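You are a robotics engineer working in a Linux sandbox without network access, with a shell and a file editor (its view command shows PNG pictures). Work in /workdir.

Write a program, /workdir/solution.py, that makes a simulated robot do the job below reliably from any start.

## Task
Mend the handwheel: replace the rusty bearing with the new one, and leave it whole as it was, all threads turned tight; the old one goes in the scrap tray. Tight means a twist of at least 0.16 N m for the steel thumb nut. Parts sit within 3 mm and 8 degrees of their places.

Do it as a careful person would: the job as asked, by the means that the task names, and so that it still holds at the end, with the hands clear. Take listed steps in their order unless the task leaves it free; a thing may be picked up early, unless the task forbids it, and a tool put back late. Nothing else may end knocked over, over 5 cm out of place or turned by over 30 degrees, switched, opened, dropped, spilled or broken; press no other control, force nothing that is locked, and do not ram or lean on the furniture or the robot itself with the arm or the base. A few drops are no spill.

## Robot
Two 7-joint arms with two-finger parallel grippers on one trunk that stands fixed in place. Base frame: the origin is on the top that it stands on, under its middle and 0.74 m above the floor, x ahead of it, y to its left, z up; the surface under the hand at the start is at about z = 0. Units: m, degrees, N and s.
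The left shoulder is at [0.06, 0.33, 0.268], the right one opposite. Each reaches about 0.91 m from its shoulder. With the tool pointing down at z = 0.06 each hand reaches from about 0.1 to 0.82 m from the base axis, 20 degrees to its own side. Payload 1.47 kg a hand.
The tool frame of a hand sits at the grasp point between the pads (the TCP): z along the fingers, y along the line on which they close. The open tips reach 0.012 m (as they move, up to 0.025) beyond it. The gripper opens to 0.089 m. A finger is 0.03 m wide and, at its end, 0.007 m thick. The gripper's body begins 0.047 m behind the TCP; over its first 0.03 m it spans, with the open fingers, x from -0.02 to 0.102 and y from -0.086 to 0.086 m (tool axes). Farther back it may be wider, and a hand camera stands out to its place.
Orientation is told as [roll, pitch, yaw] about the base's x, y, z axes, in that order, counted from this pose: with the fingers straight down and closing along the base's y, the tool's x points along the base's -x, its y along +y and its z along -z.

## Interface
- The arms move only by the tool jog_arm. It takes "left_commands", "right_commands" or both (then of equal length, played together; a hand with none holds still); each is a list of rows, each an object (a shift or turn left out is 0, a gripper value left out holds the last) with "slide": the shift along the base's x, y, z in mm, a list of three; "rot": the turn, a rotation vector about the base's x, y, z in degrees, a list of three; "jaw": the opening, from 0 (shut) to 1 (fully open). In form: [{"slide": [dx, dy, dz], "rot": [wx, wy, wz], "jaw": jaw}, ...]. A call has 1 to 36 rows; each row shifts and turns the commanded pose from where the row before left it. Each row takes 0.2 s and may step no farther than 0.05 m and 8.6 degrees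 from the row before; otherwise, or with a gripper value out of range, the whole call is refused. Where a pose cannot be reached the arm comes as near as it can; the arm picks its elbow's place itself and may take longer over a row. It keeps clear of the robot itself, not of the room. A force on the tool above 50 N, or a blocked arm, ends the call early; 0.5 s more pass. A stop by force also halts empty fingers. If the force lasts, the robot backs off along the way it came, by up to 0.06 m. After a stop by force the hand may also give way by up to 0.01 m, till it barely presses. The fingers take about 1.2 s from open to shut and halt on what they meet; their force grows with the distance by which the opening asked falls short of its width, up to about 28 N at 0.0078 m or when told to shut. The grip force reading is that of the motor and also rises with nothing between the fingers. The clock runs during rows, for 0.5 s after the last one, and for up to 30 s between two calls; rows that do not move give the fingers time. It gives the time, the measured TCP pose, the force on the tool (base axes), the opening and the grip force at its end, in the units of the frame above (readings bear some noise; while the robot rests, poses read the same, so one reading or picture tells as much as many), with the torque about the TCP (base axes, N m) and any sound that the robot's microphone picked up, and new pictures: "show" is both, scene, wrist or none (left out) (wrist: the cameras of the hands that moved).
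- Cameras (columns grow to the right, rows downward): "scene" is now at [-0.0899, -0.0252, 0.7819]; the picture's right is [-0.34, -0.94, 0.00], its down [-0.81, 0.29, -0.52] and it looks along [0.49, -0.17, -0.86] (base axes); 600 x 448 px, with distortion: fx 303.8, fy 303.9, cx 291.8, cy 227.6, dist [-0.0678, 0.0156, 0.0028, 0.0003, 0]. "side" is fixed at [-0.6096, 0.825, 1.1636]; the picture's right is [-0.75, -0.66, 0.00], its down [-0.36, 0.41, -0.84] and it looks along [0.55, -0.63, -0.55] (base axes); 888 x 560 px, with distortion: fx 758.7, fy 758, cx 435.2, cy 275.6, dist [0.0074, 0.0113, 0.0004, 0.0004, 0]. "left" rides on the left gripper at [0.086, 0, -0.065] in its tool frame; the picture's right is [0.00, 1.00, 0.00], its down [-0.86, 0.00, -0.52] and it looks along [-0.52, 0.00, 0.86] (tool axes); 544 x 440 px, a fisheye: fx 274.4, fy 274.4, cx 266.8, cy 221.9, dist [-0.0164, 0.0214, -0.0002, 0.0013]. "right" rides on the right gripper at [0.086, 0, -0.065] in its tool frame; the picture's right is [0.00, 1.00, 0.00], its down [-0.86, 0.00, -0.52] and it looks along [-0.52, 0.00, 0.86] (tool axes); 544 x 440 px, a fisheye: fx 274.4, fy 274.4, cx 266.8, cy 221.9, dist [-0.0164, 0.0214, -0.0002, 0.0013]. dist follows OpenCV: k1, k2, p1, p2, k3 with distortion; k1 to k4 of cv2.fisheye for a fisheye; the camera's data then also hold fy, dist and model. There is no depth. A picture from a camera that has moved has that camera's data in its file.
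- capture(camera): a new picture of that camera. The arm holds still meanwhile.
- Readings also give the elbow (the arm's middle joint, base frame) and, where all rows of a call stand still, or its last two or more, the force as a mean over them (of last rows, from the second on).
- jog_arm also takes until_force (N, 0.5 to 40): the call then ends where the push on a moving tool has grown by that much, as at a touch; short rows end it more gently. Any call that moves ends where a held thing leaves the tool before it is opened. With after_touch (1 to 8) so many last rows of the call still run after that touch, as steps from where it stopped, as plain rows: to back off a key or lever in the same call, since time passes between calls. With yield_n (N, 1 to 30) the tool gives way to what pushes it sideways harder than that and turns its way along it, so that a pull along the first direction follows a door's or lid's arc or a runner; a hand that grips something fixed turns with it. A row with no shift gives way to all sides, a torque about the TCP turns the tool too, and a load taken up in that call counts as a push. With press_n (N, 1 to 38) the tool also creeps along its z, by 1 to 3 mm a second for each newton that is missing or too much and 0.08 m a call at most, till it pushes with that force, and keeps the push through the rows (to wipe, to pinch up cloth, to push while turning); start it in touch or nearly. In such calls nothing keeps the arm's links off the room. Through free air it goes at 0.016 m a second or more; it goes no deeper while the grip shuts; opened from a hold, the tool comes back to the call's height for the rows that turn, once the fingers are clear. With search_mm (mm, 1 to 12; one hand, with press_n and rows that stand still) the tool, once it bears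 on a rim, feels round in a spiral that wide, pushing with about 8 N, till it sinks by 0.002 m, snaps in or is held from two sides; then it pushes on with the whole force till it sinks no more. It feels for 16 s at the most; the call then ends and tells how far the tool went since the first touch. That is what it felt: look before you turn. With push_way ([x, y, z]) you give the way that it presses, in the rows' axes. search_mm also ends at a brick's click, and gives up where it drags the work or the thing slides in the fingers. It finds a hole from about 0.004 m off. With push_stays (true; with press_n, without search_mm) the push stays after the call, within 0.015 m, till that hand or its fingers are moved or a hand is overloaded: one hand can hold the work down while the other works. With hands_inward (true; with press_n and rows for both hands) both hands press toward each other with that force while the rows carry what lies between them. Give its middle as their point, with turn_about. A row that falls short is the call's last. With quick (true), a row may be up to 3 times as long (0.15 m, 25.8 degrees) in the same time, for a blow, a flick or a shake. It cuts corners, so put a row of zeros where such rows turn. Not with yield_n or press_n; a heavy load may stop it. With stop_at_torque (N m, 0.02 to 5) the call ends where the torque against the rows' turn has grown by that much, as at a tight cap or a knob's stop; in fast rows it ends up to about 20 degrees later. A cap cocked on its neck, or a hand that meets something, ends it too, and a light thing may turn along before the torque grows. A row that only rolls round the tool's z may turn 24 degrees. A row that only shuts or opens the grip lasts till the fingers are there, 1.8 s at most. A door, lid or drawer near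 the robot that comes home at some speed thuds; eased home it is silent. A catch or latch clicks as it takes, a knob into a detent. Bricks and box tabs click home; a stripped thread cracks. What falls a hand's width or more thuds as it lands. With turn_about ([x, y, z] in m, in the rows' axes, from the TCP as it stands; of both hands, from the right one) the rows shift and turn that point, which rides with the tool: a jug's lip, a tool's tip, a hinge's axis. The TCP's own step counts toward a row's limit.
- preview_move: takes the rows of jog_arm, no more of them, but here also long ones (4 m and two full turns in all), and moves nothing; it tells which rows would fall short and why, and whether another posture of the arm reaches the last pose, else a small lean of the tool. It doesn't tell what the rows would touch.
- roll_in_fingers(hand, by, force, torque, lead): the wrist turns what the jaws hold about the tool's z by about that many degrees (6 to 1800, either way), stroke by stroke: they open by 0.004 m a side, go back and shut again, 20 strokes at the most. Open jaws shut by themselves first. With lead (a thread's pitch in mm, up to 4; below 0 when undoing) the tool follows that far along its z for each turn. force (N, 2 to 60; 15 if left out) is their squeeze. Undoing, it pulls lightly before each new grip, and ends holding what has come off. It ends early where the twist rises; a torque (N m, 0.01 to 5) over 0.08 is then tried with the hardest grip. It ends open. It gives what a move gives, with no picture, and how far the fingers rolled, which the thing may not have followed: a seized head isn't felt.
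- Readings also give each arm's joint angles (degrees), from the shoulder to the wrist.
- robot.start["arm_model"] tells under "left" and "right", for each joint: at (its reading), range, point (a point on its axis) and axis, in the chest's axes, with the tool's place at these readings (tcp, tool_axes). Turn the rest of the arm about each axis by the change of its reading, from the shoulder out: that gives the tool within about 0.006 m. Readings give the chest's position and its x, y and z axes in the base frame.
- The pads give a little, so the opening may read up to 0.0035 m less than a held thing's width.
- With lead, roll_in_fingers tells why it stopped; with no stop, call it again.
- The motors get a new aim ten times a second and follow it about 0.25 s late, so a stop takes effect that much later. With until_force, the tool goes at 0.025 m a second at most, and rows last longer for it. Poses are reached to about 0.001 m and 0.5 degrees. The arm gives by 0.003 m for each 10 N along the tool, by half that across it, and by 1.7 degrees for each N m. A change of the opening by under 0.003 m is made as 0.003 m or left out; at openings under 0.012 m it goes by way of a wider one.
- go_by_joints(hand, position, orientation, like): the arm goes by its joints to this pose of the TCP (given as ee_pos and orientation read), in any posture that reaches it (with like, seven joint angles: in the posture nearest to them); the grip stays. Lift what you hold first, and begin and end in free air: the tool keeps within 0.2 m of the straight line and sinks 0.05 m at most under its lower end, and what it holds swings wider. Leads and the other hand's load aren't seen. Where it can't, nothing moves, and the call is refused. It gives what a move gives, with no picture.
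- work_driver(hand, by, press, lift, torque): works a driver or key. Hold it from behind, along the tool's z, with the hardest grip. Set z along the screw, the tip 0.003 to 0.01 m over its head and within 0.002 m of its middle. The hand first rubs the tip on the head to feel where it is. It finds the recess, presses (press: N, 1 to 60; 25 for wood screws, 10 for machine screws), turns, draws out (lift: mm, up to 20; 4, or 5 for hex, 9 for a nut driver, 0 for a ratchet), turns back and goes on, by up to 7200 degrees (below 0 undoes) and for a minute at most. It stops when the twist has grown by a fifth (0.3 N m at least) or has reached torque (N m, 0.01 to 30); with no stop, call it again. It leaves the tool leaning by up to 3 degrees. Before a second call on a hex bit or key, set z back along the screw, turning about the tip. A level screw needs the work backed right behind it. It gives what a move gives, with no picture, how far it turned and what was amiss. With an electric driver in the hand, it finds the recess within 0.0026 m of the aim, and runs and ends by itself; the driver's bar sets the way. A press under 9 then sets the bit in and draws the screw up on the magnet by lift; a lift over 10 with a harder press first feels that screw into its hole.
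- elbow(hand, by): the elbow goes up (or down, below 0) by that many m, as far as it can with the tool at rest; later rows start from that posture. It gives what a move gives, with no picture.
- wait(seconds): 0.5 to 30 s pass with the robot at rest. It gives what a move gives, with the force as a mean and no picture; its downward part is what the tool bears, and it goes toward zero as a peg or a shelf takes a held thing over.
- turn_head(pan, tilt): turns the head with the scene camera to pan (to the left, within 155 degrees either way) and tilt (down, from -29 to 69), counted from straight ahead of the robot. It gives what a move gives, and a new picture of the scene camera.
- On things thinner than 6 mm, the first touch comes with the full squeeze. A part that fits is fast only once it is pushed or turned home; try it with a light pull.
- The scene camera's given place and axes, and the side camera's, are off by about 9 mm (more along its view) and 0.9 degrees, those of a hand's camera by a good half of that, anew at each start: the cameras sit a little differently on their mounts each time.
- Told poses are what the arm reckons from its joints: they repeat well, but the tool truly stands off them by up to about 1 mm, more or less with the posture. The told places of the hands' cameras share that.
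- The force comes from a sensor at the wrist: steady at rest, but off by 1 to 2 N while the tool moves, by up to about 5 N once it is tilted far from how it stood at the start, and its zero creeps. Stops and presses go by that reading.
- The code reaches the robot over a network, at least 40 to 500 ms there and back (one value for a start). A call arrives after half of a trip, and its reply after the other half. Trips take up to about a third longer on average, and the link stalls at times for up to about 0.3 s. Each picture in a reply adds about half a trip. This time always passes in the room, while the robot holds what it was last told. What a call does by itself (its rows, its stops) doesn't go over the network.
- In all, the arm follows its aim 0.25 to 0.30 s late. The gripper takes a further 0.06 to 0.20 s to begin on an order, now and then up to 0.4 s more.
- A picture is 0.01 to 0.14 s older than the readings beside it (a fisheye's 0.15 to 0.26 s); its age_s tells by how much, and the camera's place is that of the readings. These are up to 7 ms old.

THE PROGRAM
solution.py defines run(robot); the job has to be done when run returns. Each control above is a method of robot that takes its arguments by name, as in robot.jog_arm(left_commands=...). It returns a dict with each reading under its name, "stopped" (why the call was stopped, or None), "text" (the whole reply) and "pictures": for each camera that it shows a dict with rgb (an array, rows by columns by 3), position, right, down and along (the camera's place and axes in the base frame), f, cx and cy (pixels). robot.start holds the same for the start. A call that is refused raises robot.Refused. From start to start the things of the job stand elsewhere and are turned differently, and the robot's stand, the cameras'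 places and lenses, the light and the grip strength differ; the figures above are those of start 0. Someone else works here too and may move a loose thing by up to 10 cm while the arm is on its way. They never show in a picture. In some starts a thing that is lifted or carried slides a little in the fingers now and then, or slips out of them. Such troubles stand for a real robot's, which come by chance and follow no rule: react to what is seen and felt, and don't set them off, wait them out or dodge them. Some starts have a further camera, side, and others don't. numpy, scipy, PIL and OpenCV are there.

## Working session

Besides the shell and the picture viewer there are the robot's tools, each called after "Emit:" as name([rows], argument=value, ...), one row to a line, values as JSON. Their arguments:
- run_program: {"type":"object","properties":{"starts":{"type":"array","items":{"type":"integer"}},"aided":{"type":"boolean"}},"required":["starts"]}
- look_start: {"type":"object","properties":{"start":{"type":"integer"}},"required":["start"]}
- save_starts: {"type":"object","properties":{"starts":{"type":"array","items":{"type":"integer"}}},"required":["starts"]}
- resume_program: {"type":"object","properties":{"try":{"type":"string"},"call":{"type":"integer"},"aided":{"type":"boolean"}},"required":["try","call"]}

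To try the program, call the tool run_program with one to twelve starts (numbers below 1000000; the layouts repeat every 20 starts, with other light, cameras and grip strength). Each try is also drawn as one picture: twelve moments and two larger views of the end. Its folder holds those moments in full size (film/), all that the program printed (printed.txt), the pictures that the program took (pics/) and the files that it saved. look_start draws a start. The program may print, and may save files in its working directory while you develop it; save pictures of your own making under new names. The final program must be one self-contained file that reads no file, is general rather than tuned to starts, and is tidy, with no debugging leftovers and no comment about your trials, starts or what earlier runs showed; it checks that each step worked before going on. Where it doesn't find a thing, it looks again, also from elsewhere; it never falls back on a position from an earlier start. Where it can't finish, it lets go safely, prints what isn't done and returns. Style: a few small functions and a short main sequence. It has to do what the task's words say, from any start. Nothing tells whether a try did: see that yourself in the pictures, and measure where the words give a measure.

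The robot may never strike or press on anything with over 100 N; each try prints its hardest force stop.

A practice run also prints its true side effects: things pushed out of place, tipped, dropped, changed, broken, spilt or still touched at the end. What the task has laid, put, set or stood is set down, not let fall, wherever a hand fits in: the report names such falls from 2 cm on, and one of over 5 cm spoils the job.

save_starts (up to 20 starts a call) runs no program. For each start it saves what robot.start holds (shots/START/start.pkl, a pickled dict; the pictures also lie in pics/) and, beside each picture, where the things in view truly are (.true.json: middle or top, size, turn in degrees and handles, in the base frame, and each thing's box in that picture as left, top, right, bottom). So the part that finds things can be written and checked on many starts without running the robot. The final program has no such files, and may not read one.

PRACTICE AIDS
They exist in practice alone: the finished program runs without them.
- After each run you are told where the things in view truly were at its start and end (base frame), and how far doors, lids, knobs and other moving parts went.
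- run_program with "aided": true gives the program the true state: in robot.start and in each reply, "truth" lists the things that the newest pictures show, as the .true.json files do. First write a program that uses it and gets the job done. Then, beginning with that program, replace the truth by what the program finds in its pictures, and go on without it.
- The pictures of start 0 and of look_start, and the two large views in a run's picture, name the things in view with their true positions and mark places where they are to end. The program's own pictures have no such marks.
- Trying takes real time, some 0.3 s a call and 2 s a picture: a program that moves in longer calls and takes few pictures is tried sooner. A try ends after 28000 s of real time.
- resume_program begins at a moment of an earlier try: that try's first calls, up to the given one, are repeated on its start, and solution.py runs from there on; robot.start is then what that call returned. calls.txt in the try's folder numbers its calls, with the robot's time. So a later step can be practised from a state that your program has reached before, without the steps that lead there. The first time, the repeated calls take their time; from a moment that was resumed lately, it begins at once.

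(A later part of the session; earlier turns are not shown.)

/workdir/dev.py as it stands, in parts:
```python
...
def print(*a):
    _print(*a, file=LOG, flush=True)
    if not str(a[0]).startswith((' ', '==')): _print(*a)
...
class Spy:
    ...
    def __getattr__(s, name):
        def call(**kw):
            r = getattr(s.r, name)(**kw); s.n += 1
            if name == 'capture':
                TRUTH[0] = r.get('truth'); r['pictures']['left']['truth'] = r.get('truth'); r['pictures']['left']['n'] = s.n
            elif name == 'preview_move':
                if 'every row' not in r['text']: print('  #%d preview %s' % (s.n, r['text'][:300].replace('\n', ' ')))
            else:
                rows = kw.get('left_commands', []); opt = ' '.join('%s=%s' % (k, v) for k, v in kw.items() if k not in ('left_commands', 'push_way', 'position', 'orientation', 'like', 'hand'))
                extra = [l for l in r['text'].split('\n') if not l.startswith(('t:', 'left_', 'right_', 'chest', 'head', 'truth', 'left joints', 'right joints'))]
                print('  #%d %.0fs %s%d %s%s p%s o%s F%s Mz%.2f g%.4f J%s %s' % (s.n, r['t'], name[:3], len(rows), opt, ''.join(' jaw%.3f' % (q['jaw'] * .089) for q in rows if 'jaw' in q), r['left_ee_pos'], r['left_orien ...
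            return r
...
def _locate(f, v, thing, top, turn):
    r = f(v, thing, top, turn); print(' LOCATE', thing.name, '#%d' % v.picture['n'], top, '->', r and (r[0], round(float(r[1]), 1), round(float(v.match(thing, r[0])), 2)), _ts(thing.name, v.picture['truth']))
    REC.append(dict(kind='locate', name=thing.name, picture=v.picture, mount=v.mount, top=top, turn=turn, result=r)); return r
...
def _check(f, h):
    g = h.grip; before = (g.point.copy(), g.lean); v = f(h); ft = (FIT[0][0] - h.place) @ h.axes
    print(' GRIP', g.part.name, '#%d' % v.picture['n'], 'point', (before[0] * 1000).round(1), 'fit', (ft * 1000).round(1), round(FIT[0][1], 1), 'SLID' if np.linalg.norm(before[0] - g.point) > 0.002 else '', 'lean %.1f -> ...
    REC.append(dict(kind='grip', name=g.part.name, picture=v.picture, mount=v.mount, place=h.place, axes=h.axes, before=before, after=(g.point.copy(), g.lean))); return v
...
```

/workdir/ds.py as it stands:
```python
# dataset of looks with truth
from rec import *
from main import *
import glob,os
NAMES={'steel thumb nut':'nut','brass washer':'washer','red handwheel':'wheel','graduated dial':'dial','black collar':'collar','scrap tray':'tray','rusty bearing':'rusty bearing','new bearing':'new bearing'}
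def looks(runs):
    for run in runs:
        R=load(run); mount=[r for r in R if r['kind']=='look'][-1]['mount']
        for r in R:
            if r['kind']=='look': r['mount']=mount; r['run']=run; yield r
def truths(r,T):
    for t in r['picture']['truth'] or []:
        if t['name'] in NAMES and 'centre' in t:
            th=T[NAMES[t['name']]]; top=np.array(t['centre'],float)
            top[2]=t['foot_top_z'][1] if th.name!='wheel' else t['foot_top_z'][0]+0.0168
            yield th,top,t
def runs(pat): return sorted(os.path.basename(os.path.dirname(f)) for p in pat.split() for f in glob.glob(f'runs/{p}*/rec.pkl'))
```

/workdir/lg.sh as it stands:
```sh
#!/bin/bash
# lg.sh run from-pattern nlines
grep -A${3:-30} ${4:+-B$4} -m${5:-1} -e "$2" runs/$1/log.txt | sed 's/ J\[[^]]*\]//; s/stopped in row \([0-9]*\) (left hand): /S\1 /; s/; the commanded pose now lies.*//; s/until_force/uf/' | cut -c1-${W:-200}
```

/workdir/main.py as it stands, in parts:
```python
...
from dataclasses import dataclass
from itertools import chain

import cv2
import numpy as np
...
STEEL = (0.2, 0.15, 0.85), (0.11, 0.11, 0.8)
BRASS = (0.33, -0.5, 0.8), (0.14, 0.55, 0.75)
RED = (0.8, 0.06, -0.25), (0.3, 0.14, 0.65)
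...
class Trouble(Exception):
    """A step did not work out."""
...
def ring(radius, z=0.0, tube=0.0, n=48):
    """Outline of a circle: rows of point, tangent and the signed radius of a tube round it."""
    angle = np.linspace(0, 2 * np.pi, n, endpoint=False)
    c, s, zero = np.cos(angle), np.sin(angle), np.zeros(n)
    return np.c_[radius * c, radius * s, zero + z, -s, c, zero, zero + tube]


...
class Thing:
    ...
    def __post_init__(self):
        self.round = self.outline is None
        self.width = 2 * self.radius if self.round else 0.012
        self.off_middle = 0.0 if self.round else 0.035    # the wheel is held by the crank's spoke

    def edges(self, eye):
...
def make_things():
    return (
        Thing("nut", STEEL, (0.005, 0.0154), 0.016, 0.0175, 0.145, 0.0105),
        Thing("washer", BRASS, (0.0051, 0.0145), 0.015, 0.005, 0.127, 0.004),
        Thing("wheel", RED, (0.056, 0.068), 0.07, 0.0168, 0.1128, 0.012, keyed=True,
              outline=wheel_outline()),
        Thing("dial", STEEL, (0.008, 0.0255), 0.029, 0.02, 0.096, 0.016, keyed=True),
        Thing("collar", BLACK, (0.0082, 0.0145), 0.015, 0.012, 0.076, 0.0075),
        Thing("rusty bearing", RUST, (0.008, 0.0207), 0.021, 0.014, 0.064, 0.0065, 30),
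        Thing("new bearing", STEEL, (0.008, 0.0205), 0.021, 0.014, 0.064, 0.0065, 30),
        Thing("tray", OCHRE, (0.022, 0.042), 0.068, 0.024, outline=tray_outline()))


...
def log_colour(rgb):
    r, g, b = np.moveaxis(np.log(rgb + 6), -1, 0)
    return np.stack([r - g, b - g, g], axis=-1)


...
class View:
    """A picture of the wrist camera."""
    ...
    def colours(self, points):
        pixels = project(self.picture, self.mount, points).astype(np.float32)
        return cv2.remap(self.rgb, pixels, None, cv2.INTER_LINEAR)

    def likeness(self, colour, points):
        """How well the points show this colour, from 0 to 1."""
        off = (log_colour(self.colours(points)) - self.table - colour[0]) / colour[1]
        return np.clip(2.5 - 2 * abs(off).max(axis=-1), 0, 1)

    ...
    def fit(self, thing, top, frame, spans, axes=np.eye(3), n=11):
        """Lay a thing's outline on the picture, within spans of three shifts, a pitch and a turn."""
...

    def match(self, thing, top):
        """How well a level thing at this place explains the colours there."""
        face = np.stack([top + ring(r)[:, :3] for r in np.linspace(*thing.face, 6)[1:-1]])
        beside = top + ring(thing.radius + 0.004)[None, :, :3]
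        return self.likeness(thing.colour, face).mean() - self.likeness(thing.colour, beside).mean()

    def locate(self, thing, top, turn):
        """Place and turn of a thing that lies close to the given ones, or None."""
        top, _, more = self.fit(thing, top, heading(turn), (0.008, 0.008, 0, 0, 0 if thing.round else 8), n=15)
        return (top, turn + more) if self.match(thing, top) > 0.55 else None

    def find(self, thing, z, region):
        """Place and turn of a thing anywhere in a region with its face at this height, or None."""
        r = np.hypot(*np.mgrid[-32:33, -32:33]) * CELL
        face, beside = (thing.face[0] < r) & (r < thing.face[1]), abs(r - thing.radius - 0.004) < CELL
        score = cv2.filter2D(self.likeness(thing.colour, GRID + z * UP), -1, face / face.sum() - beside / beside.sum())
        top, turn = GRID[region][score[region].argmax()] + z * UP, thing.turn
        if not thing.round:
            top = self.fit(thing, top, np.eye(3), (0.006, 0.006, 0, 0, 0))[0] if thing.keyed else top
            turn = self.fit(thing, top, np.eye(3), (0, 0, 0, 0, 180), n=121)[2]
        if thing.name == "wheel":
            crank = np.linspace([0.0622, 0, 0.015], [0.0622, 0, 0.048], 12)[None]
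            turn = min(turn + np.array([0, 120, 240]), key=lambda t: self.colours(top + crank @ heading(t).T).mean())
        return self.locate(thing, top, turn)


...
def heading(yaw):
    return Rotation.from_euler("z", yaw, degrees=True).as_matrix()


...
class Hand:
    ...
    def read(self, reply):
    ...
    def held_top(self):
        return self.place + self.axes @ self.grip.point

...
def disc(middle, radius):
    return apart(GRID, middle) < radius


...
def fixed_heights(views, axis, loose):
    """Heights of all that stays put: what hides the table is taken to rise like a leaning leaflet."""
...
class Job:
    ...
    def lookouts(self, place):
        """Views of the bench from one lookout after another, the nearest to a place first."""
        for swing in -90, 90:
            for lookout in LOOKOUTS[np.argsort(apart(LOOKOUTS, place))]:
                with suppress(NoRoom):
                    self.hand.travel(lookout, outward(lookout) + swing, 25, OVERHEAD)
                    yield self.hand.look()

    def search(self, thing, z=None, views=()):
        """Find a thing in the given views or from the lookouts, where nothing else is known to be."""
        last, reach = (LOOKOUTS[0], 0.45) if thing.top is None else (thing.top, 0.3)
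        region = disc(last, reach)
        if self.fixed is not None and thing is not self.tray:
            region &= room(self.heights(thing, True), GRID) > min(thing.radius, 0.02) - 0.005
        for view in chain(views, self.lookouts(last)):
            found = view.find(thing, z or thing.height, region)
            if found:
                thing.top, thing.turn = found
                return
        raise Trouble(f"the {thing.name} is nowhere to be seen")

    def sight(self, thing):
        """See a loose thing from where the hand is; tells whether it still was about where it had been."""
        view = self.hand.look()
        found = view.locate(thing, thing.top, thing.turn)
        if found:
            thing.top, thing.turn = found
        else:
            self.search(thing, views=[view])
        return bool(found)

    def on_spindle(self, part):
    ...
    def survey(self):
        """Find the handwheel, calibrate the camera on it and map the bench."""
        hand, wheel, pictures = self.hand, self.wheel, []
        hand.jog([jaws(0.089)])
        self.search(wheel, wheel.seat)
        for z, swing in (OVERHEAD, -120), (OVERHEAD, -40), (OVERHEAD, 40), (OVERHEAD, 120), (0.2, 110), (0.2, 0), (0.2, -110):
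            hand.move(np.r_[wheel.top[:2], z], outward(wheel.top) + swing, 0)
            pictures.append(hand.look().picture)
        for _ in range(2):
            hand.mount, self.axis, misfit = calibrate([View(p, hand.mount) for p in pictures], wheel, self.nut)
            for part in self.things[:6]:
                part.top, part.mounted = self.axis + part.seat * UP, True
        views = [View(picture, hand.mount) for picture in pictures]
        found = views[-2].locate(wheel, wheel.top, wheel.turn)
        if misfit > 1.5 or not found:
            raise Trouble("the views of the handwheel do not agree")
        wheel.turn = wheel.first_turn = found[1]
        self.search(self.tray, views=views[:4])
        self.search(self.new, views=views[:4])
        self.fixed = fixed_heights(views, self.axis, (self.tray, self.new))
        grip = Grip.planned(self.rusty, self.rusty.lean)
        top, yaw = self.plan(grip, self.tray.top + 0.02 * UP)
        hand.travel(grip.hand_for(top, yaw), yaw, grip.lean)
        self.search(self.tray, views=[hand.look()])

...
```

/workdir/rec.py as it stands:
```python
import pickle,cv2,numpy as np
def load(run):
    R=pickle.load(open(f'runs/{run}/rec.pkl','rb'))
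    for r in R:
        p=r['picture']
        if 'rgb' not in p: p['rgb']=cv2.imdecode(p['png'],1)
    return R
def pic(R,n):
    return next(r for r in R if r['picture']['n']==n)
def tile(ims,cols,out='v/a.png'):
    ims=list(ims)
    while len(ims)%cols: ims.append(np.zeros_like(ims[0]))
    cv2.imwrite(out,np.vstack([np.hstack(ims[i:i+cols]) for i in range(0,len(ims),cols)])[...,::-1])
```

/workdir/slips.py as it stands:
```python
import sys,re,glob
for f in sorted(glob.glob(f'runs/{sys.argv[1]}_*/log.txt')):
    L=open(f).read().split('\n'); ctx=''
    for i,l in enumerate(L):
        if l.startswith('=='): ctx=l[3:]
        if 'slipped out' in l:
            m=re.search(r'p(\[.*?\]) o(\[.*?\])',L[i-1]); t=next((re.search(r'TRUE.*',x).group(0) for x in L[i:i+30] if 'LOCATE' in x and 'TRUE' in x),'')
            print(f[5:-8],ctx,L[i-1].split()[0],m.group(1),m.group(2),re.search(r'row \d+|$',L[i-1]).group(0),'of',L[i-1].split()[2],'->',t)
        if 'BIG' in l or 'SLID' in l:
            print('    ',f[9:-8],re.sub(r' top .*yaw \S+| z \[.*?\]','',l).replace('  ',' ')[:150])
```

```bash
cd /workdir && python slips.py 014 | cut -c1-210; for r in 014_start1 014_start15; do echo $r; grep -n -e LOCATE -e '^==' -e ONSP -e Trying -e Stopped -e PLAN runs/$r/log.txt | tail -${N:-42} | cut -c1-190 | sed 's/  */ /g' | head -30; done
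```

```text
     start1  GRIP wheel #329 point [35.5 -0. 12.6] fit [35.5 0.  6.5] 10.3 SLID lean 0.2 -> -10.1 tilt 66 OFF [-41.5  1.7 51.8] BIG
     start1  GRIP wheel #331 point [35.5 0.  6.5] fit [35.6 0.  7.2] 10.3 lean -10.1 -> -20.4 tilt 73 OFF [-35.9  2.2 57.1] BIG
014_start1 lift washer #347 [0.3588, 0.03, 0.1502] [0.1, -0.1, 134.7] row 5 of jog8 -> TRUE [0.361, 0.033, 0.003] yaw -122.0 tilt 0 z [0.0, 0.005]
014_start17 lift wheel #116 [0.3173, 0.0704, 0.1676] [0.1, 0.2, 0.4] row 9 of jog11 -> 
014_start17 lift collar #231 [0.3797, 0.0107, 0.1703] [-0.1, 0.3, 30.1] row 6 of jog8 -> TRUE [0.366, 0.025, 0.006] yaw -173.0 tilt 0 z [0.0, 0.012]
     start20  GRIP rusty bearing #176 point [ 2.9 -0. 18.4] fit [ 1.4 -0. 17. ] 0.0 SLID lean 29.8 -> 29.8 tilt 0 OFF [-0.4 0.5 -0.9]
     start22  GRIP nut #85 point [ 0.5 0. 14.9] fit [ 0.5 -0. 12.3] 0.0 SLID lean -0.1 -> -0.1 tilt 0 OFF [-1.4 -0.1 -1.1]
     start23  GRIP wheel #122 point [35.2 -0. 13.2] fit [35.2 -0. 19.5] -8.9 SLID lean -0.2 -> 8.7 tilt 9 OFF [3.1 0.6 6.7] BIG
     start23  GRIP collar #225 point [ 0.  0. 17.1] fit [ 0.  0. 21.2] 0.0 SLID lean -0.2 -> -0.2 tilt 0 OFF [ 0.3 -0.2 5. ] BIG
     start23  GRIP wheel #268 point [35.2 -0. 12.7] fit [35.2 -0. 14.7] -2.5 SLID lean 0.1 -> 2.6 tilt 3 OFF [0.7 0.8 2.3] BIG
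     start4  GRIP wheel #121 point [35.1 -0. 13.4] fit [35.1 0. 16. ] -2.4 SLID lean 0.1 -> 2.5 tilt 4 OFF [1.6 0.3 3.2] BIG
     start4  GRIP new bearing #198 point [ 2.4 0. 18.4] fit [ 3.8 0. 19. ] 0.0 lean 29.9 -> 29.9 tilt 0 OFF [2.2 0.4 1.3] BIG
014_start1
389:== lift washer
391:== mount washer
392: PLAN washer [ 0.2325 -0.0799 0.127 ] yaw 158 swing 45 0.2s
401:== reach nut 
403: PLAN nut [ 0.3802 -0.1298 0.0175] yaw 125 swing 0 0.3s
405: LOCATE nut #380 [ 0.3802 -0.1298 0.0175] -> (array([ 0.3778, -0.1313, 0.0175]), 122.1, 0.63) TRUE [0.377, -0.132, 0.009] yaw -152.0 tilt 0 z [0.0, 0.017]
407: LOCATE nut #382 [ 0.3778 -0.1313 0.0175] -> None TRUE [0.377, -0.132, 0.009] yaw -152.0 tilt 0 z [0.0, 0.017]
408:== search nut
409: LOCATE nut #382 [ 0.3775 -0.13 0.0175] -> None TRUE [0.377, -0.132, 0.009] yaw -152.0 tilt 0 z [0.0, 0.017]
412: LOCATE nut #386 [ 0.3775 -0.13 0.0175] -> (array([ 0.3776, -0.1318, 0.0175]), 122.1, 0.63) TRUE [0.377, -0.132, 0.009] yaw -152.0 tilt 0 z [0.0, 0.017]
413: PLAN nut [ 0.3776 -0.1318 0.0175] yaw 125 swing 0 0.4s
415: LOCATE nut #390 [ 0.3776 -0.1318 0.0175] -> (array([ 0.3773, -0.1304, 0.0175]), 122.1, 0.66) TRUE [0.377, -0.132, 0.009] yaw -152.0 tilt 0 z [0.0, 0.017]
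417: LOCATE nut #392 [ 0.3773 -0.1304 0.0175] -> None TRUE [0.377, -0.132, 0.009] yaw -152.0 tilt 0 z [0.0, 0.017]
418:== search nut
419: LOCATE nut #392 [ 0.3775 -0.13 0.0175] -> None TRUE [0.377, -0.132, 0.009] yaw -152.0 tilt 0 z [0.0, 0.017]
422: LOCATE nut #396 [ 0.3775 -0.13 0.0175] -> (array([ 0.3785, -0.1314, 0.0175]), 122.1, 0.63) TRUE [0.377, -0.132, 0.009] yaw -152.0 tilt 0 z [0.0, 0.017]
423: PLAN nut [ 0.3785 -0.1314 0.0175] yaw 125 swing 0 0.4s
425: LOCATE nut #400 [ 0.3785 -0.1314 0.0175] -> (array([ 0.377 , -0.1307, 0.0175]), 122.1, 0.66) TRUE [0.377, -0.132, 0.009] yaw -152.0 tilt 0 z [0.0, 0.017]
427: LOCATE nut #402 [ 0.377 -0.1307 0.0175] -> None TRUE [0.377, -0.132, 0.009] yaw -152.0 tilt 0 z [0.0, 0.017]
428:== search nut
429: LOCATE nut #402 [ 0.3775 -0.13 0.0175] -> None TRUE [0.377, -0.132, 0.009] yaw -152.0 tilt 0 z [0.0, 0.017]
432: LOCATE nut #406 [ 0.3775 -0.13 0.0175] -> (array([ 0.3781, -0.1312, 0.0175]), 122.1, 0.65) TRUE [0.377, -0.132, 0.009] yaw -152.0 tilt 0 z [0.0, 0.017]
433: PLAN nut [ 0.3781 -0.1312 0.0175] yaw 125 swing 0 0.4s
435: LOCATE nut #410 [ 0.3781 -0.1312 0.0175] -> (array([ 0.3772, -0.1307, 0.0175]), 122.1, 0.66) TRUE [0.377, -0.132, 0.009] yaw -152.0 tilt 0 z [0.0, 0.017]
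437: LOCATE nut #412 [ 0.3772 -0.1307 0.0175] -> None TRUE [0.377, -0.132, 0.009] yaw -152.0 tilt 0 z [0.0, 0.017]
438:== search nut
439: LOCATE nut #412 [ 0.3775 -0.13 0.0175] -> None TRUE [0.377, -0.132, 0.009] yaw -152.0 tilt 0 z [0.0, 0.017]
442: LOCATE nut #416 [ 0.3775 -0.13 0.0175] -> (array([ 0.3772, -0.131 , 0.0175]), 122.1, 0.64) TRUE [0.377, -0.132, 0.009] yaw -152.0 tilt 0 z [0.0, 0.017]
443: PLAN nut [ 0.3772 -0.131 0.0175] yaw 125 swing 0 0.4s
445: LOCATE nut #420 [ 0.3772 -0.131 0.0175] -> (array([ 0.377 , -0.1308, 0.0175]), 122.1, 0.64) TRUE [0.377, -0.132, 0.009] yaw -152.0 tilt 0 z [0.0, 0.017]
014_start15
276:== lift wheel
278:== mount wheel
279: PLAN wheel [0.2313 0.1204 0.1128] yaw -0 swing -130 0.3s
288:== reach washer 
290: PLAN washer [ 0.1195 -0.0308 0.005 ] yaw 174 swing 75 0.4s
293: LOCATE washer #278 [ 0.1195 -0.0308 0.005 ] -> (array([ 0.1179, -0.0304, 0.005 ]), 14.9, 0.99) TRUE [0.119, -0.031, 0.003] yaw -75.0 tilt 0 z [0.0, 0.005]
295: LOCATE washer #280 [ 0.1179 -0.0304 0.005 ] -> None TRUE [0.119, -0.031, 0.003] yaw -75.0 tilt 0 z [0.0, 0.005]
296:== search washer
297: LOCATE washer #280 [ 0.12 -0.03 0.005] -> None TRUE [0.119, -0.031, 0.003] yaw -75.0 tilt 0 z [0.0, 0.005]
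300: LOCATE washer #284 [ 0.1175 -0.0325 0.005 ] -> (array([ 0.1185, -0.0315, 0.005 ]), 14.9, 1.0) TRUE [0.119, -0.031, 0.003] yaw -75.0 tilt 0 z [0.0, 0.005]
301: PLAN washer [ 0.1185 -0.0315 0.005 ] yaw 174 swing 75 0.4s
303: LOCATE washer #288 [ 0.1185 -0.0315 0.005 ] -> (array([ 0.1185, -0.031 , 0.005 ]), 14.9, 1.0) TRUE [0.119, -0.031, 0.003] yaw -75.0 tilt 0 z [0.0, 0.005]
305: LOCATE washer #290 [ 0.1185 -0.031 0.005 ] -> None TRUE [0.119, -0.031, 0.003] yaw -75.0 tilt 0 z [0.0, 0.005]
306:== search washer
307: LOCATE washer #290 [ 0.12 -0.03 0.005] -> None TRUE [0.119, -0.031, 0.003] yaw -75.0 tilt 0 z [0.0, 0.005]
310: LOCATE washer #294 [ 0.1175 -0.0325 0.005 ] -> (array([ 0.1186, -0.0314, 0.005 ]), 14.9, 1.0) TRUE [0.119, -0.031, 0.003] yaw -75.0 tilt 0 z [0.0, 0.005]
311: PLAN washer [ 0.1186 -0.0314 0.005 ] yaw 174 swing 75 0.4s
313: LOCATE washer #298 [ 0.1186 -0.0314 0.005 ] -> (array([ 0.1181, -0.0306, 0.005 ]), 14.9, 1.0) TRUE [0.119, -0.031, 0.003] yaw -75.0 tilt 0 z [0.0, 0.005]
315: LOCATE washer #300 [ 0.1181 -0.0306 0.005 ] -> None TRUE [0.119, -0.031, 0.003] yaw -75.0 tilt 0 z [0.0, 0.005]
316:== search washer
317: LOCATE washer #300 [ 0.12 -0.03 0.005] -> None TRUE [0.119, -0.031, 0.003] yaw -75.0 tilt 0 z [0.0, 0.005]
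320: LOCATE washer #304 [ 0.1175 -0.0325 0.005 ] -> (array([ 0.1183, -0.0314, 0.005 ]), 14.9, 1.0) TRUE [0.119, -0.031, 0.003] yaw -75.0 tilt 0 z [0.0, 0.005]
321: PLAN washer [ 0.1183 -0.0314 0.005 ] yaw 174 swing 75 0.5s
323: LOCATE washer #308 [ 0.1183 -0.0314 0.005 ] -> (array([ 0.1179, -0.0309, 0.005 ]), 14.9, 1.0) TRUE [0.119, -0.031, 0.003] yaw -75.0 tilt 0 z [0.0, 0.005]
325: LOCATE washer #310 [ 0.1179 -0.0309 0.005 ] -> None TRUE [0.119, -0.031, 0.003] yaw -75.0 tilt 0 z [0.0, 0.005]
326:== search washer
327: LOCATE washer #310 [ 0.12 -0.03 0.005] -> None TRUE [0.119, -0.031, 0.003] yaw -75.0 tilt 0 z [0.0, 0.005]
330: LOCATE washer #314 [ 0.1175 -0.0325 0.005 ] -> (array([ 0.1183, -0.0312, 0.005 ]), 14.9, 1.0) TRUE [0.119, -0.031, 0.003] yaw -75.0 tilt 0 z [0.0, 0.005]
331: PLAN washer [ 0.1183 -0.0312 0.005 ] yaw 174 swing 75 0.3s
333: LOCATE washer #318 [ 0.1183 -0.0312 0.005 ] -> (array([ 0.1182, -0.0306, 0.005 ]), 14.9, 1.0) TRUE [0.119, -0.031, 0.003] yaw -75.0 tilt 0 z [0.0, 0.005]
```

```bash
cd /workdir && W=210 ./lg.sh 014_start1 '#329 ' 22 16; python - <<'EOF'
from rec import *
R=load('014_start1'); a=[pic(R,n)['picture']['rgb'] for n in (329,331,380,382)]
R=load('014_start15'); a+=[pic(R,n)['picture']['rgb'] for n in (278,280)]
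tile(a,3)
EOF
```

```text
== reach wheel 
  #314 447s jog1  jaw0.028 p[0.2331, -0.0804, 0.2095] o[0.1, 0.0, 112.7] F[0.3, -0.3, 0.2] Mz-0.01 g0.0284 
 PLAN wheel [0.2603 0.0907 0.0168] yaw 24 swing -105 0.3s
  #317 451s jog13  p[0.2919, 0.1051, 0.2098] o[-0.3, 0.2, 24.3] F[-0.1, 0.0, 0.4] Mz0.00 g0.0284 
 LOCATE wheel #318 [0.2603 0.0907 0.0168] -> (array([0.2619, 0.0897, 0.0168]), 24.6, 0.99) TRUE [0.261, 0.09, 0.034] yaw -66.0 tilt 0 z [0.0, 0.068]
  #319 454s jog6  p[0.2936, 0.1053, 0.07] o[0.2, -0.2, 24.4] F[0.3, -0.1, 0.3] Mz-0.01 g0.0284 
 LOCATE wheel #320 [0.2619 0.0897 0.0168] -> (array([0.2612, 0.0903, 0.0168]), 24.4, 0.92) TRUE [0.261, 0.09, 0.034] yaw -66.0 tilt 0 z [0.0, 0.068]
  #321 458s jog2  p[0.2932, 0.104, 0.0532] o[0.2, -0.2, 24.4] F[0.0, -0.2, 0.4] Mz-0.02 g0.0284 
  #322 459s jog4 uf=5 p[0.2932, 0.1049, 0.036] o[0.2, -0.2, 24.4] F[-1.6, -0.6, 1.8] Mz-0.01 g0.0281 
  #323 460s jog3 uf=4 p[0.2934, 0.1052, 0.029] o[0.2, -0.2, 24.4] F[0.5, -0.3, 0.1] Mz-0.01 g0.0284 
  #324 462s jog1  jaw0.000 p[0.2934, 0.1053, 0.0293] o[-0.1, 0.2, 24.4] F[0.4, 0.6, 0.5] Mz-0.02 g0.0119 
== lift wheel
  #325 464s jog8  p[0.2932, 0.1047, 0.21] o[-0.1, 0.3, 24.4] F[-0.2, -0.3, -3.0] Mz-0.02 g0.0168 
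== mount wheel
 PLAN wheel [ 0.2325 -0.0799  0.1128] yaw -0 swing -113 0.3s
  #328 466s jog8  p[0.2678, -0.0799, 0.2102] o[0.3, -0.3, 0.0] F[0.6, -0.4, -2.6] Mz-0.01 g0.0168 
 GRIP wheel #329 point [35.5 -0.  12.6] fit [35.5  0.   6.5] 10.3 SLID lean 0.2 -> -10.1 top [ 0.2323 -0.0799  0.2035] TRUE [0.274, -0.078, 0.163] yaw -90.0 tilt 66 z [0.079, 0.246] OFF [-41.5   1.7  51.8] BIG
  #330 468s jog3  p[0.2667, -0.0799, 0.1794] o[-0.3, -9.8, -0.1] F[0.2, -0.1, -2.3] Mz-0.01 g0.0168 
 GRIP wheel #331 point [35.5  0.   6.5] fit [35.6  0.   7.2] 10.3  lean -10.1 -> -20.4 top [ 0.2328 -0.0799  0.1662] TRUE [0.278, -0.078, 0.134] yaw -90.0 tilt 73 z [0.052, 0.216] OFF [-35.9   2.2  57.1] BIG
  #332 469s jog3  p[0.2633, -0.0805, 0.18] o[0.1, -20.4, -0.2] F[0.2, 0.2, -2.9] Mz-0.02 g0.0168 
  #333 473s jog18 uf=7 p[0.2631, -0.0797, 0.1322] o[0.0, -20.5, -0.2] F[1.0, -0.4, -1.3] Mz0.01 g0.0168 S18 TOUCH
  #334 474s jog1  jaw0.024 p[0.2631, -0.0798, 0.1322] o[0.0, -20.5, -0.2] F[0.5, -0.2, 0.5] Mz0.01 g0.0244 
  #335 476s jog4  p[0.263, -0.0799, 0.2099] o[0.0, -20.5, -0.2] F[0.5, 0.2, 0.2] Mz-0.02 g0.0244 
== reach washer 
  #336 477s jog1  jaw0.046 p[0.263, -0.0799, 0.2098] o[0.0, -20.5, -0.2] F[0.3, 0.3, 0.3] Mz-0.03 g0.0465 
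 PLAN washer [0.3596 0.0296 0.005 ] yaw 135 swing 0 0.3s
  #339 481s jog19  p[0.3605, 0.0295, 0.2098] o[0.3, 0.0, 134.8] F[0.3, -0.3, 0.5] Mz-0.01 g0.0465 
 LOCATE washer #340 [0.3596 0.0296 0.005 ] -> (array([0.3595, 0.0306, 0.005 ]), -22.9, 1.0) TRUE [0.359, 0.03, 0.003] yaw -113.0 tilt 0 z [0.0, 0.005]
  #341 483s jog6  p[0.3592, 0.0314, 0.066] o[-0.1, 0.3, 135.2] F[0.0, -0.1, 0.2] Mz-0.01 g0.0465 
 LOCATE washer #342 [0.3595 0.0306 0.005 ] -> (array([0.3597, 0.0298, 0.005 ]), -22.9, 1.0) TRUE [0.359, 0.03, 0.003] yaw -113.0 tilt 0 z [0.0, 0.005]
  #343 485s jog2  p[0.3596, 0.0296, 0.0421] o[0.1, -0.1, 134.7] F[0.3, -0.5, 0.5] Mz-0.01 g0.0465 
  #344 486s jog3 uf=5 p[0.36, 0.0297, 0.0314] o[0.1, -0.1, 134.7] F[0.0, 0.2, -0.1] Mz0.00 g0.0465 
  #345 487s jog2 uf=4 p[0.3596, 0.0301, 0.0261] o[0.1, -0.1, 134.7] F[0.1, -0.3, 0.3] Mz-0.01 g0.0465 
  #346 488s jog1  jaw0.000 p[0.3595, 0.0302, 0.0259] o[0.1, -0.1, 134.7] F[0.1, -0.2, 0.6] Mz-0.02 g0.0297 
== lift washer
  #347 490s jog8  p[0.3588, 0.03, 0.1502] o[0.1, -0.1, 134.7] F[0.2, -0.1, 0.3] Mz-0.02 g0.0000 S5 the held thing left the tool
Trying again: the washer slipped out of the fingers.
== recover washer
  #348 491s jog1  jaw0.046 p[0.3589, 0.0298, 0.1503] o[0.1, -0.1, 134.7] F[0.2, 0.1, 0.6] Mz-0.02 g0.0455 
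```

View /workdir/v/a.png

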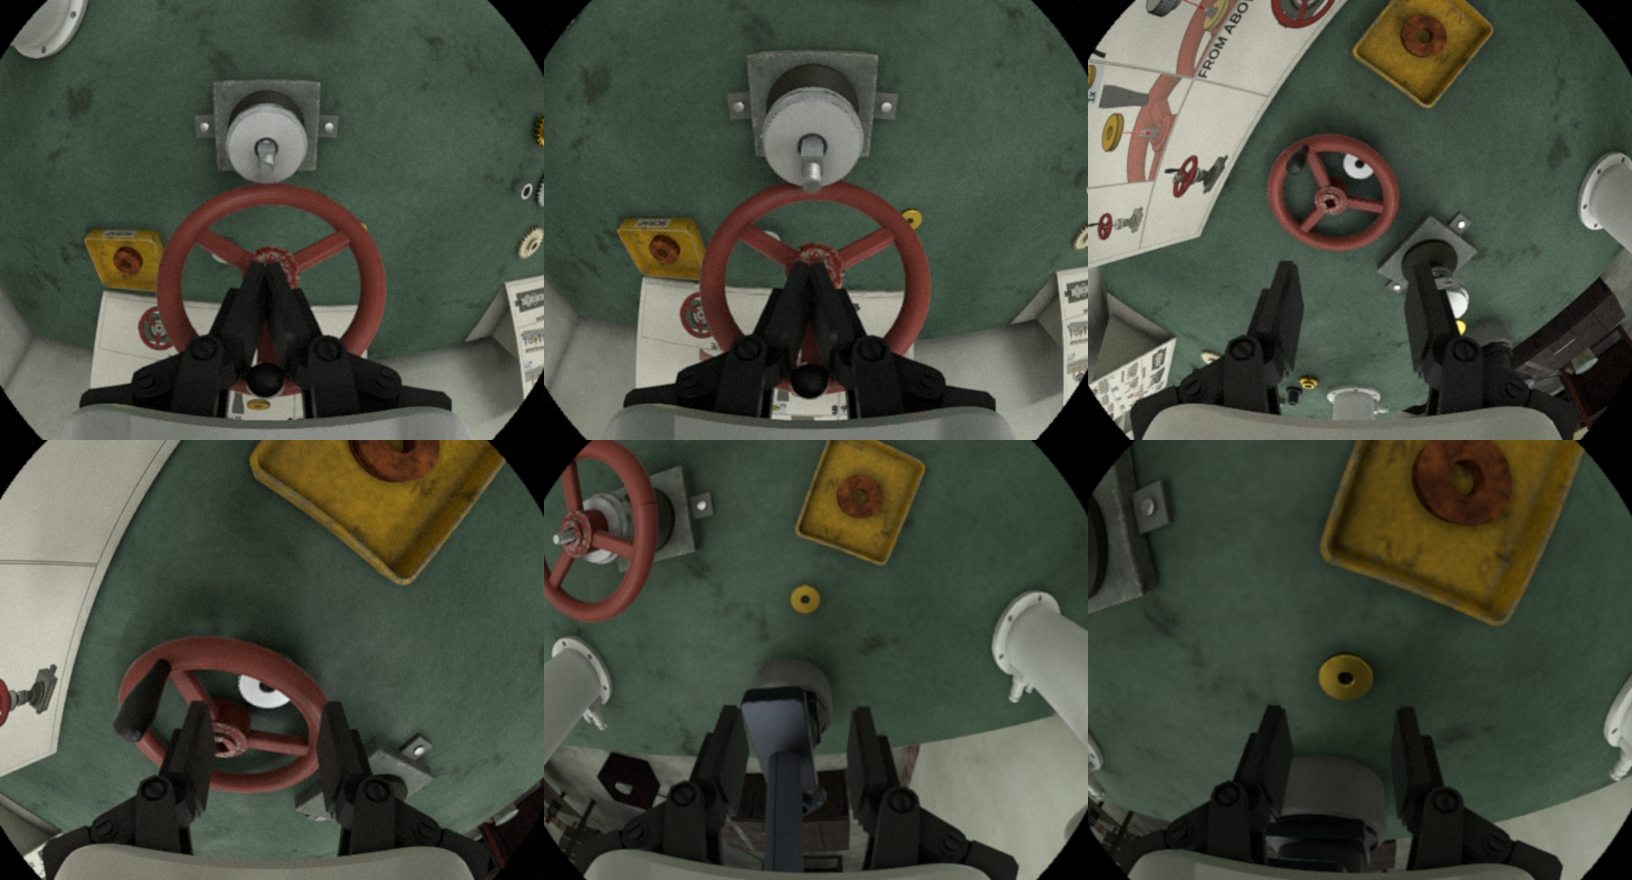

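```bash
cd /workdir && cat > t15.py <<'EOF'
from ds import *
np.set_printoptions(precision=2,suppress=True,linewidth=200)
T={t.name:t for t in make_things()}
R=load('014_start15'); r=pic(R,280); v=View(r['picture'],r['mount']); th=T['washer']; top=np.array([0.1185,-0.031,0.005])
face=np.stack([top+ring(q)[:,:3] for q in np.linspace(*th.face,6)[1:-1]])
print(np.percentile((log_colour(v.colours(face))-v.table).reshape(-1,3),[5,25,50,75,95],axis=0).T)
# wheel close-ups rectified at hub top and spoke level
R=load('014_start1'); ims=[]
for n,top,turn in (320,[0.2612,0.0903],24.4),(318,[0.2612,0.0903],24.4):
    r=pic(R,n); v=View(r['picture'],r['mount'])
    for z in (0.026,0.0168)[:2 if n==320 else 1]:
        g=np.mgrid[-0.04:0.04:0.0002,-0.04:0.04:0.0002,0:1][...,0].transpose(1,2,0)
        im=v.colours(g@heading(turn).T+[*top,z]); im=(255*(im/255)**0.6).astype(np.uint8)
        for k in range(-4,5): im[200+50*k-(k==4),::4]=255; im[::4,200+50*k-(k==4)]=255
        ims.append(im)
tile(ims,3)
# start 25 heights
R=load('014_start25'); L=[r for r in R if r['kind']=='look']; m=L[-1]['mount']
views=[View(r['picture'],m) for r in L[1:8]]
T['tray'].top=np.array([0.402,-0.22,0.024]); T['new bearing'].top=np.array([0.297,-0.096,0.014])
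f=fixed_heights(views,np.array([0.232,-0.03,0]),(T['tray'],T['new bearing']))
im=cv2.applyColorMap((255*np.sqrt(np.clip(f/0.3,0,1))).astype(np.uint8),cv2.COLORMAP_JET); im[disc(T['new bearing'].top,0.021)]=255
a=cv2.imread('v/a.png'); b=np.zeros((400,1200,3),np.uint8); b[:320,:440]=im[::-1,::-1]; b[:,440:984]=L[2]['picture']['rgb'][:400,:,::-1]
cv2.imwrite('v/a.png',np.vstack([a,b]))
EOF
python t15.py; grep -A12 -n "== reach new" runs/014_start25/log.txt | cut -c1-260 | head -20
```

```text
[[ 0.4   0.41  0.42  0.42  0.43]
 [-1.   -0.93 -0.86 -0.79 -0.75]
 [-0.24 -0.21 -0.04  0.26  0.44]]
193:== reach new bearing 
194-  #182 336s jog1  jaw0.058 p[0.3918, -0.217, 0.21] o[-0.1, 29.9, 166.8] F[1.5, 1.6, 1.2] Mz-0.15 g0.0579 J[74, 22, -10, 99, -29, 43, 70] 
195:== reach new bearing 
196-  #183 337s jog1  jaw0.058 p[0.3918, -0.217, 0.21] o[-0.1, 29.9, 166.8] F[1.6, 1.6, 1.4] Mz-0.16 g0.0579 J[74, 22, -10, 99, -29, 43, 70] 
197:== reach new bearing 
198-  #184 338s jog1  jaw0.058 p[0.3918, -0.217, 0.21] o[-0.1, 29.9, 166.8] F[1.4, 1.4, 1.4] Mz-0.14 g0.0579 J[74, 22, -10, 99, -29, 43, 70] 
199-Stopped: the hand finds no room round the new bearing. Not done: put on the new bearing, put on the collar, put on the dial, put on the wheel, put on the washer, start the nut, tighten the nut, inspect the handwheel.
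200-== finish
201-  #185 340s jog1  jaw0.070 p[0.3919, -0.217, 0.21] o[-0.1, 29.9, 166.8] F[1.5, 1.3, 1.4] Mz-0.14 g0.0701 J[74, 22, -10, 99, -29, 43, 70] 
202-  #186 342s jog5  p[0.3917, -0.2163, 0.3094] o[-0.2, 29.9, 166.8] F[1.5, 1.3, 1.3] Mz-0.13 g0.0701 J[73, 18, -8, 90, -25, 57, 63] 
```

View /workdir/v/a.png

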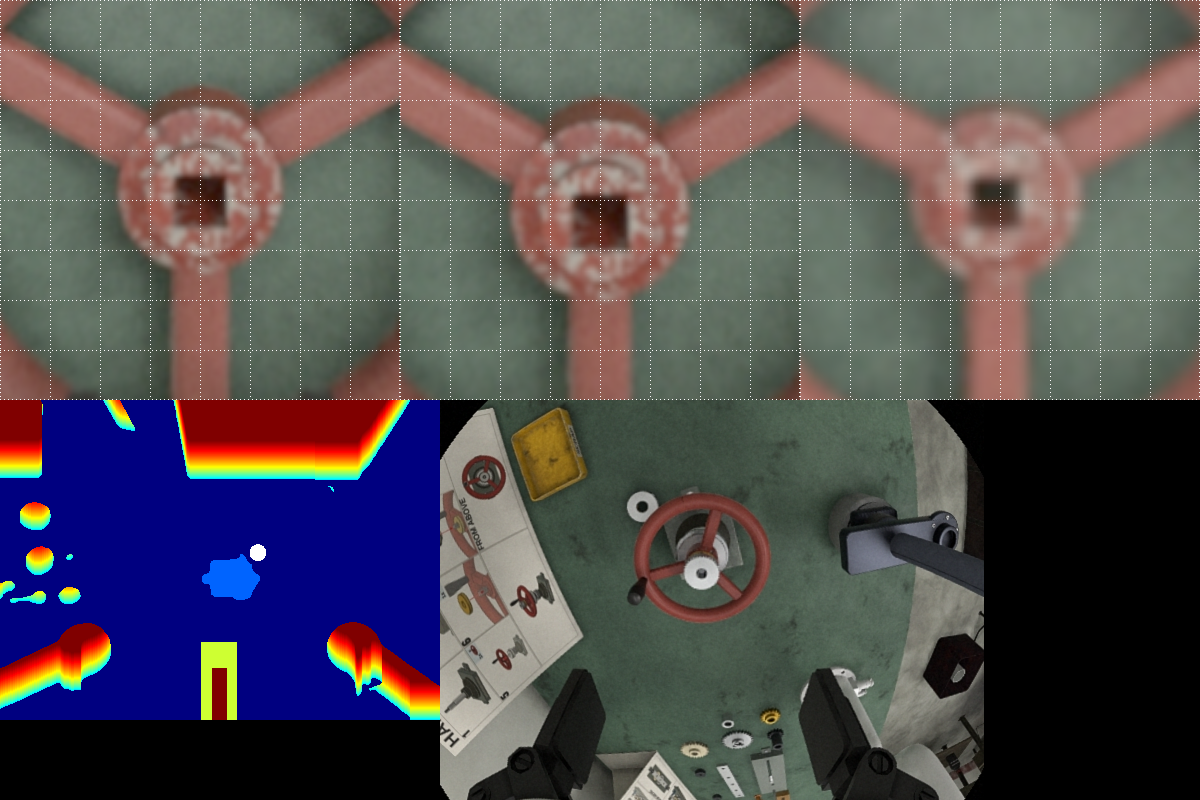

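```bash
cd /workdir && grep -e LOCATE -e CAL -e PLAN runs/014_start25/log.txt | sed 's/  */ /g; s/array//' | cut -c1-170
```

```text
 LOCATE wheel #5 [ 0.2298 -0.0353 0.1128] -> (([ 0.23 , -0.0355, 0.1128]), 0.5, 0.98) TRUE [0.232, -0.03, 0.13] yaw -90.0 tilt 0 z [0.096, 0.164]
 CAL [ 2.1066 4.1073 -0.5845] [-0.2116 0.2364 0.086 ] 0.001432607456262705 [ 0.2322 -0.0295 0. ] 0.1559189975685058 TRUE [0.232, -0.03, 0.136] yaw -90.0 tilt 0 z [0.128, 
 CAL [ 1.7645 3.7644 -0.0556] [-0.2911 0.3226 0.1213] -0.000522754108007079 [ 0.2323 -0.0297 0. ] 0.17056674022120433 TRUE [0.232, -0.03, 0.136] yaw -90.0 tilt 0 z [0.128
 LOCATE wheel #17 [ 0.2323 -0.0297 0.1128] -> (([ 0.2323, -0.0296, 0.1128]), 0.3, 0.96) TRUE [0.232, -0.03, 0.13] yaw -90.0 tilt 0 z [0.096, 0.164]
 LOCATE tray #7 [ 0.4 -0.2125 0.024 ] -> (([ 0.4022, -0.2167, 0.024 ]), -89.8, 0.95) TRUE [0.402, -0.22, 0.012] yaw -90.0 tilt 0 z [0.0, 0.024]
 LOCATE new bearing #7 [ 0.63 -0.145 0.014] -> (([ 0.6321, -0.1454, 0.014 ]), 0.0, 0.55) TRUE [0.297, -0.096, 0.007] yaw 38.0 tilt 0 z [0.0, 0.014]
 PLAN rusty bearing [ 0.4022 -0.2167 0.044 ] yaw 92 swing -30 7.2s
 LOCATE tray #24 [ 0.4025 -0.2175 0.024 ] -> (([ 0.4019, -0.2188, 0.024 ]), -89.6, 1.0) TRUE [0.402, -0.22, 0.012] yaw -90.0 tilt 0 z [0.0, 0.024]
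 PLAN nut [ 0.2323 -0.0297 0.145 ] yaw 6 swing -110 0.8s
 PLAN nut [0.32 0.11 0.0175] yaw 140 swing 0 1.5s
 PLAN washer [ 0.2323 -0.0297 0.127 ] yaw 161 swing 45 0.2s
 PLAN washer [0.36 0.05 0.005] yaw 182 swing 45 1.6s
 PLAN wheel [ 0.2323 -0.0297 0.1128] yaw 0 swing -115 0.4s
 PLAN wheel [0.42 0.17 0.0168] yaw 156 swing 0 1.5s
 PLAN dial [ 0.2323 -0.0297 0.096 ] yaw 116 swing 0 0.3s
 PLAN dial [ 0.38 -0.03 0.02] yaw 102 swing -30 1.4s
 PLAN collar [ 0.2323 -0.0297 0.076 ] yaw 116 swing 0 0.4s
 PLAN collar [ 0.12 -0.05 0.012] yaw 144 swing 45 1.4s
 PLAN rusty bearing [ 0.2323 -0.0297 0.064 ] yaw 26 swing -90 0.5s
 PLAN rusty bearing [ 0.4019 -0.2188 0.018 ] yaw 167 swing 45 0.4s
 LOCATE tray #181 [ 0.4025 -0.22 0.024 ] -> (([ 0.4016, -0.2196, 0.024 ]), -89.9, 1.0) TRUE [0.402, -0.22, 0.012] yaw -90.0 tilt 0 z [0.0, 0.024]
 LOCATE rusty bearing #181 [ 0.4025 -0.22 0.018 ] -> (([ 0.4023, -0.2195, 0.018 ]), 141.2, 0.97) TRUE [0.403, -0.22, 0.011] yaw 51.0 tilt 0 z [0.004, 0.018]
```

```bash
cd /workdir && python - <<'EOF'
s=open('main.py').read()
def rep(a,b,n=1):
    global s
    assert s.count(a)==n,(s.count(a),a)
    s=s.replace(a,b)
def between(a,b,new):
    global s
    i=s.index(a); j=s.index(b,i); s=s[:i]+new+s[j:]
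rep("BRASS = (0.33, -0.5, 0.8), (0.14, 0.55, 0.75)","BRASS = (0.35, -0.6, 0.5), (0.15, 0.6, 1.1)")
rep('''        self.width = 2 * self.radius if self.round else 0.012
        self.off_middle = 0.0 if self.round else 0.035    # the wheel is held by the crank's spoke
''','''        self.width = 2 * self.radius if self.round else 0.034    # the wheel is held by its hub,
        self.off_middle = 0.0 if self.round else 0.009           # in the gaps beside the crank's spoke
''')
rep("0.07, 0.0168, 0.1128, 0.012, keyed","0.07, 0.0168, 0.1128, 0.007, keyed")
between("    def match(self, thing, top):","    def find(self",'''    def match(self, thing, top):
        """How well a level thing at this place explains the colours there."""
        face = np.stack([top + ring(r)[:, :3] for r in np.linspace(*thing.face, 6)[1:-1]])
        beside = ring(thing.radius + 0.004)[None, :, :3]
        beside[beside @ (self.eye - top) > 0, 2] -= thing.height * thing.round
        return self.likeness(thing.colour, face).mean() - self.likeness(thing.colour, top + beside).mean()

    def locate(self, thing, top, turn):
        """Match, place and turn of a thing that lies close to the given ones."""
        top, _, more = self.fit(thing, top, heading(turn), (0.008, 0.008, 0, 0, 0 if thing.round else 8), n=15)
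        return self.match(thing, top), top, turn + more

''')
rep('''"""Place and turn of a thing anywhere in a region with its face at this height, or None."""''','''"""Match, place and turn of what is most like a thing in a region, with its face at this height."""''')
rep('''        for view in chain(views, self.lookouts(last)):
            found = view.find(thing, z or thing.height, region)
            if found:
                thing.top, thing.turn = found
                return
''','''        for group in chain([views] if views else [], ([view] for view in self.lookouts(last))):
            match, top, turn = max((view.find(thing, z or thing.height, region) for view in group), key=itemgetter(0))
            if match > 0.65:
                thing.top, thing.turn = top, turn
                return
''')
rep('''        found = view.locate(thing, thing.top, thing.turn)
        if found:
            thing.top, thing.turn = found
        else:
            self.search(thing, views=[view])
        return bool(found)
''','''        match, top, turn = view.locate(thing, thing.top, thing.turn)
        if match > 0.55:
            thing.top, thing.turn = top, turn
            return True
        self.search(thing, views=[view])
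        return False
''')
rep('''        found = views[-2].locate(wheel, wheel.top, wheel.turn)
        if misfit > 1.5 or not found:
            raise Trouble("the views of the handwheel do not agree")
        wheel.turn = wheel.first_turn = found[1]
''','''        match, _, wheel.turn = views[-2].locate(wheel, wheel.top, wheel.turn)
        if misfit > 1.5 or match < 0.55:
            raise Trouble("the views of the handwheel do not agree")
        wheel.first_turn = wheel.turn
''')
rep("from itertools import chain\n","from itertools import chain\nfrom operator import itemgetter\n")
open('main.py','w').write(s)
d=open('dev.py').read()
d=d.replace("r and (r[0], round(float(r[1]), 1), round(float(v.match(thing, r[0])), 2))","r[1], '%.1f m%.2f' % (r[2], r[0])")
d=d.replace("'top', h.held_top(),","'m%.2f' % v.match(g.part, h.held_top()), 'top', h.held_top(),")
d=d.replace("F%s Mz%.2f","F%s M%s").replace("r['left_moment'][2]","r['left_moment']")
open('dev.py','w').write(d)
EOF
cat main.py dev.py > solution.py; python -c "import main"
```

```text
(no output)
```

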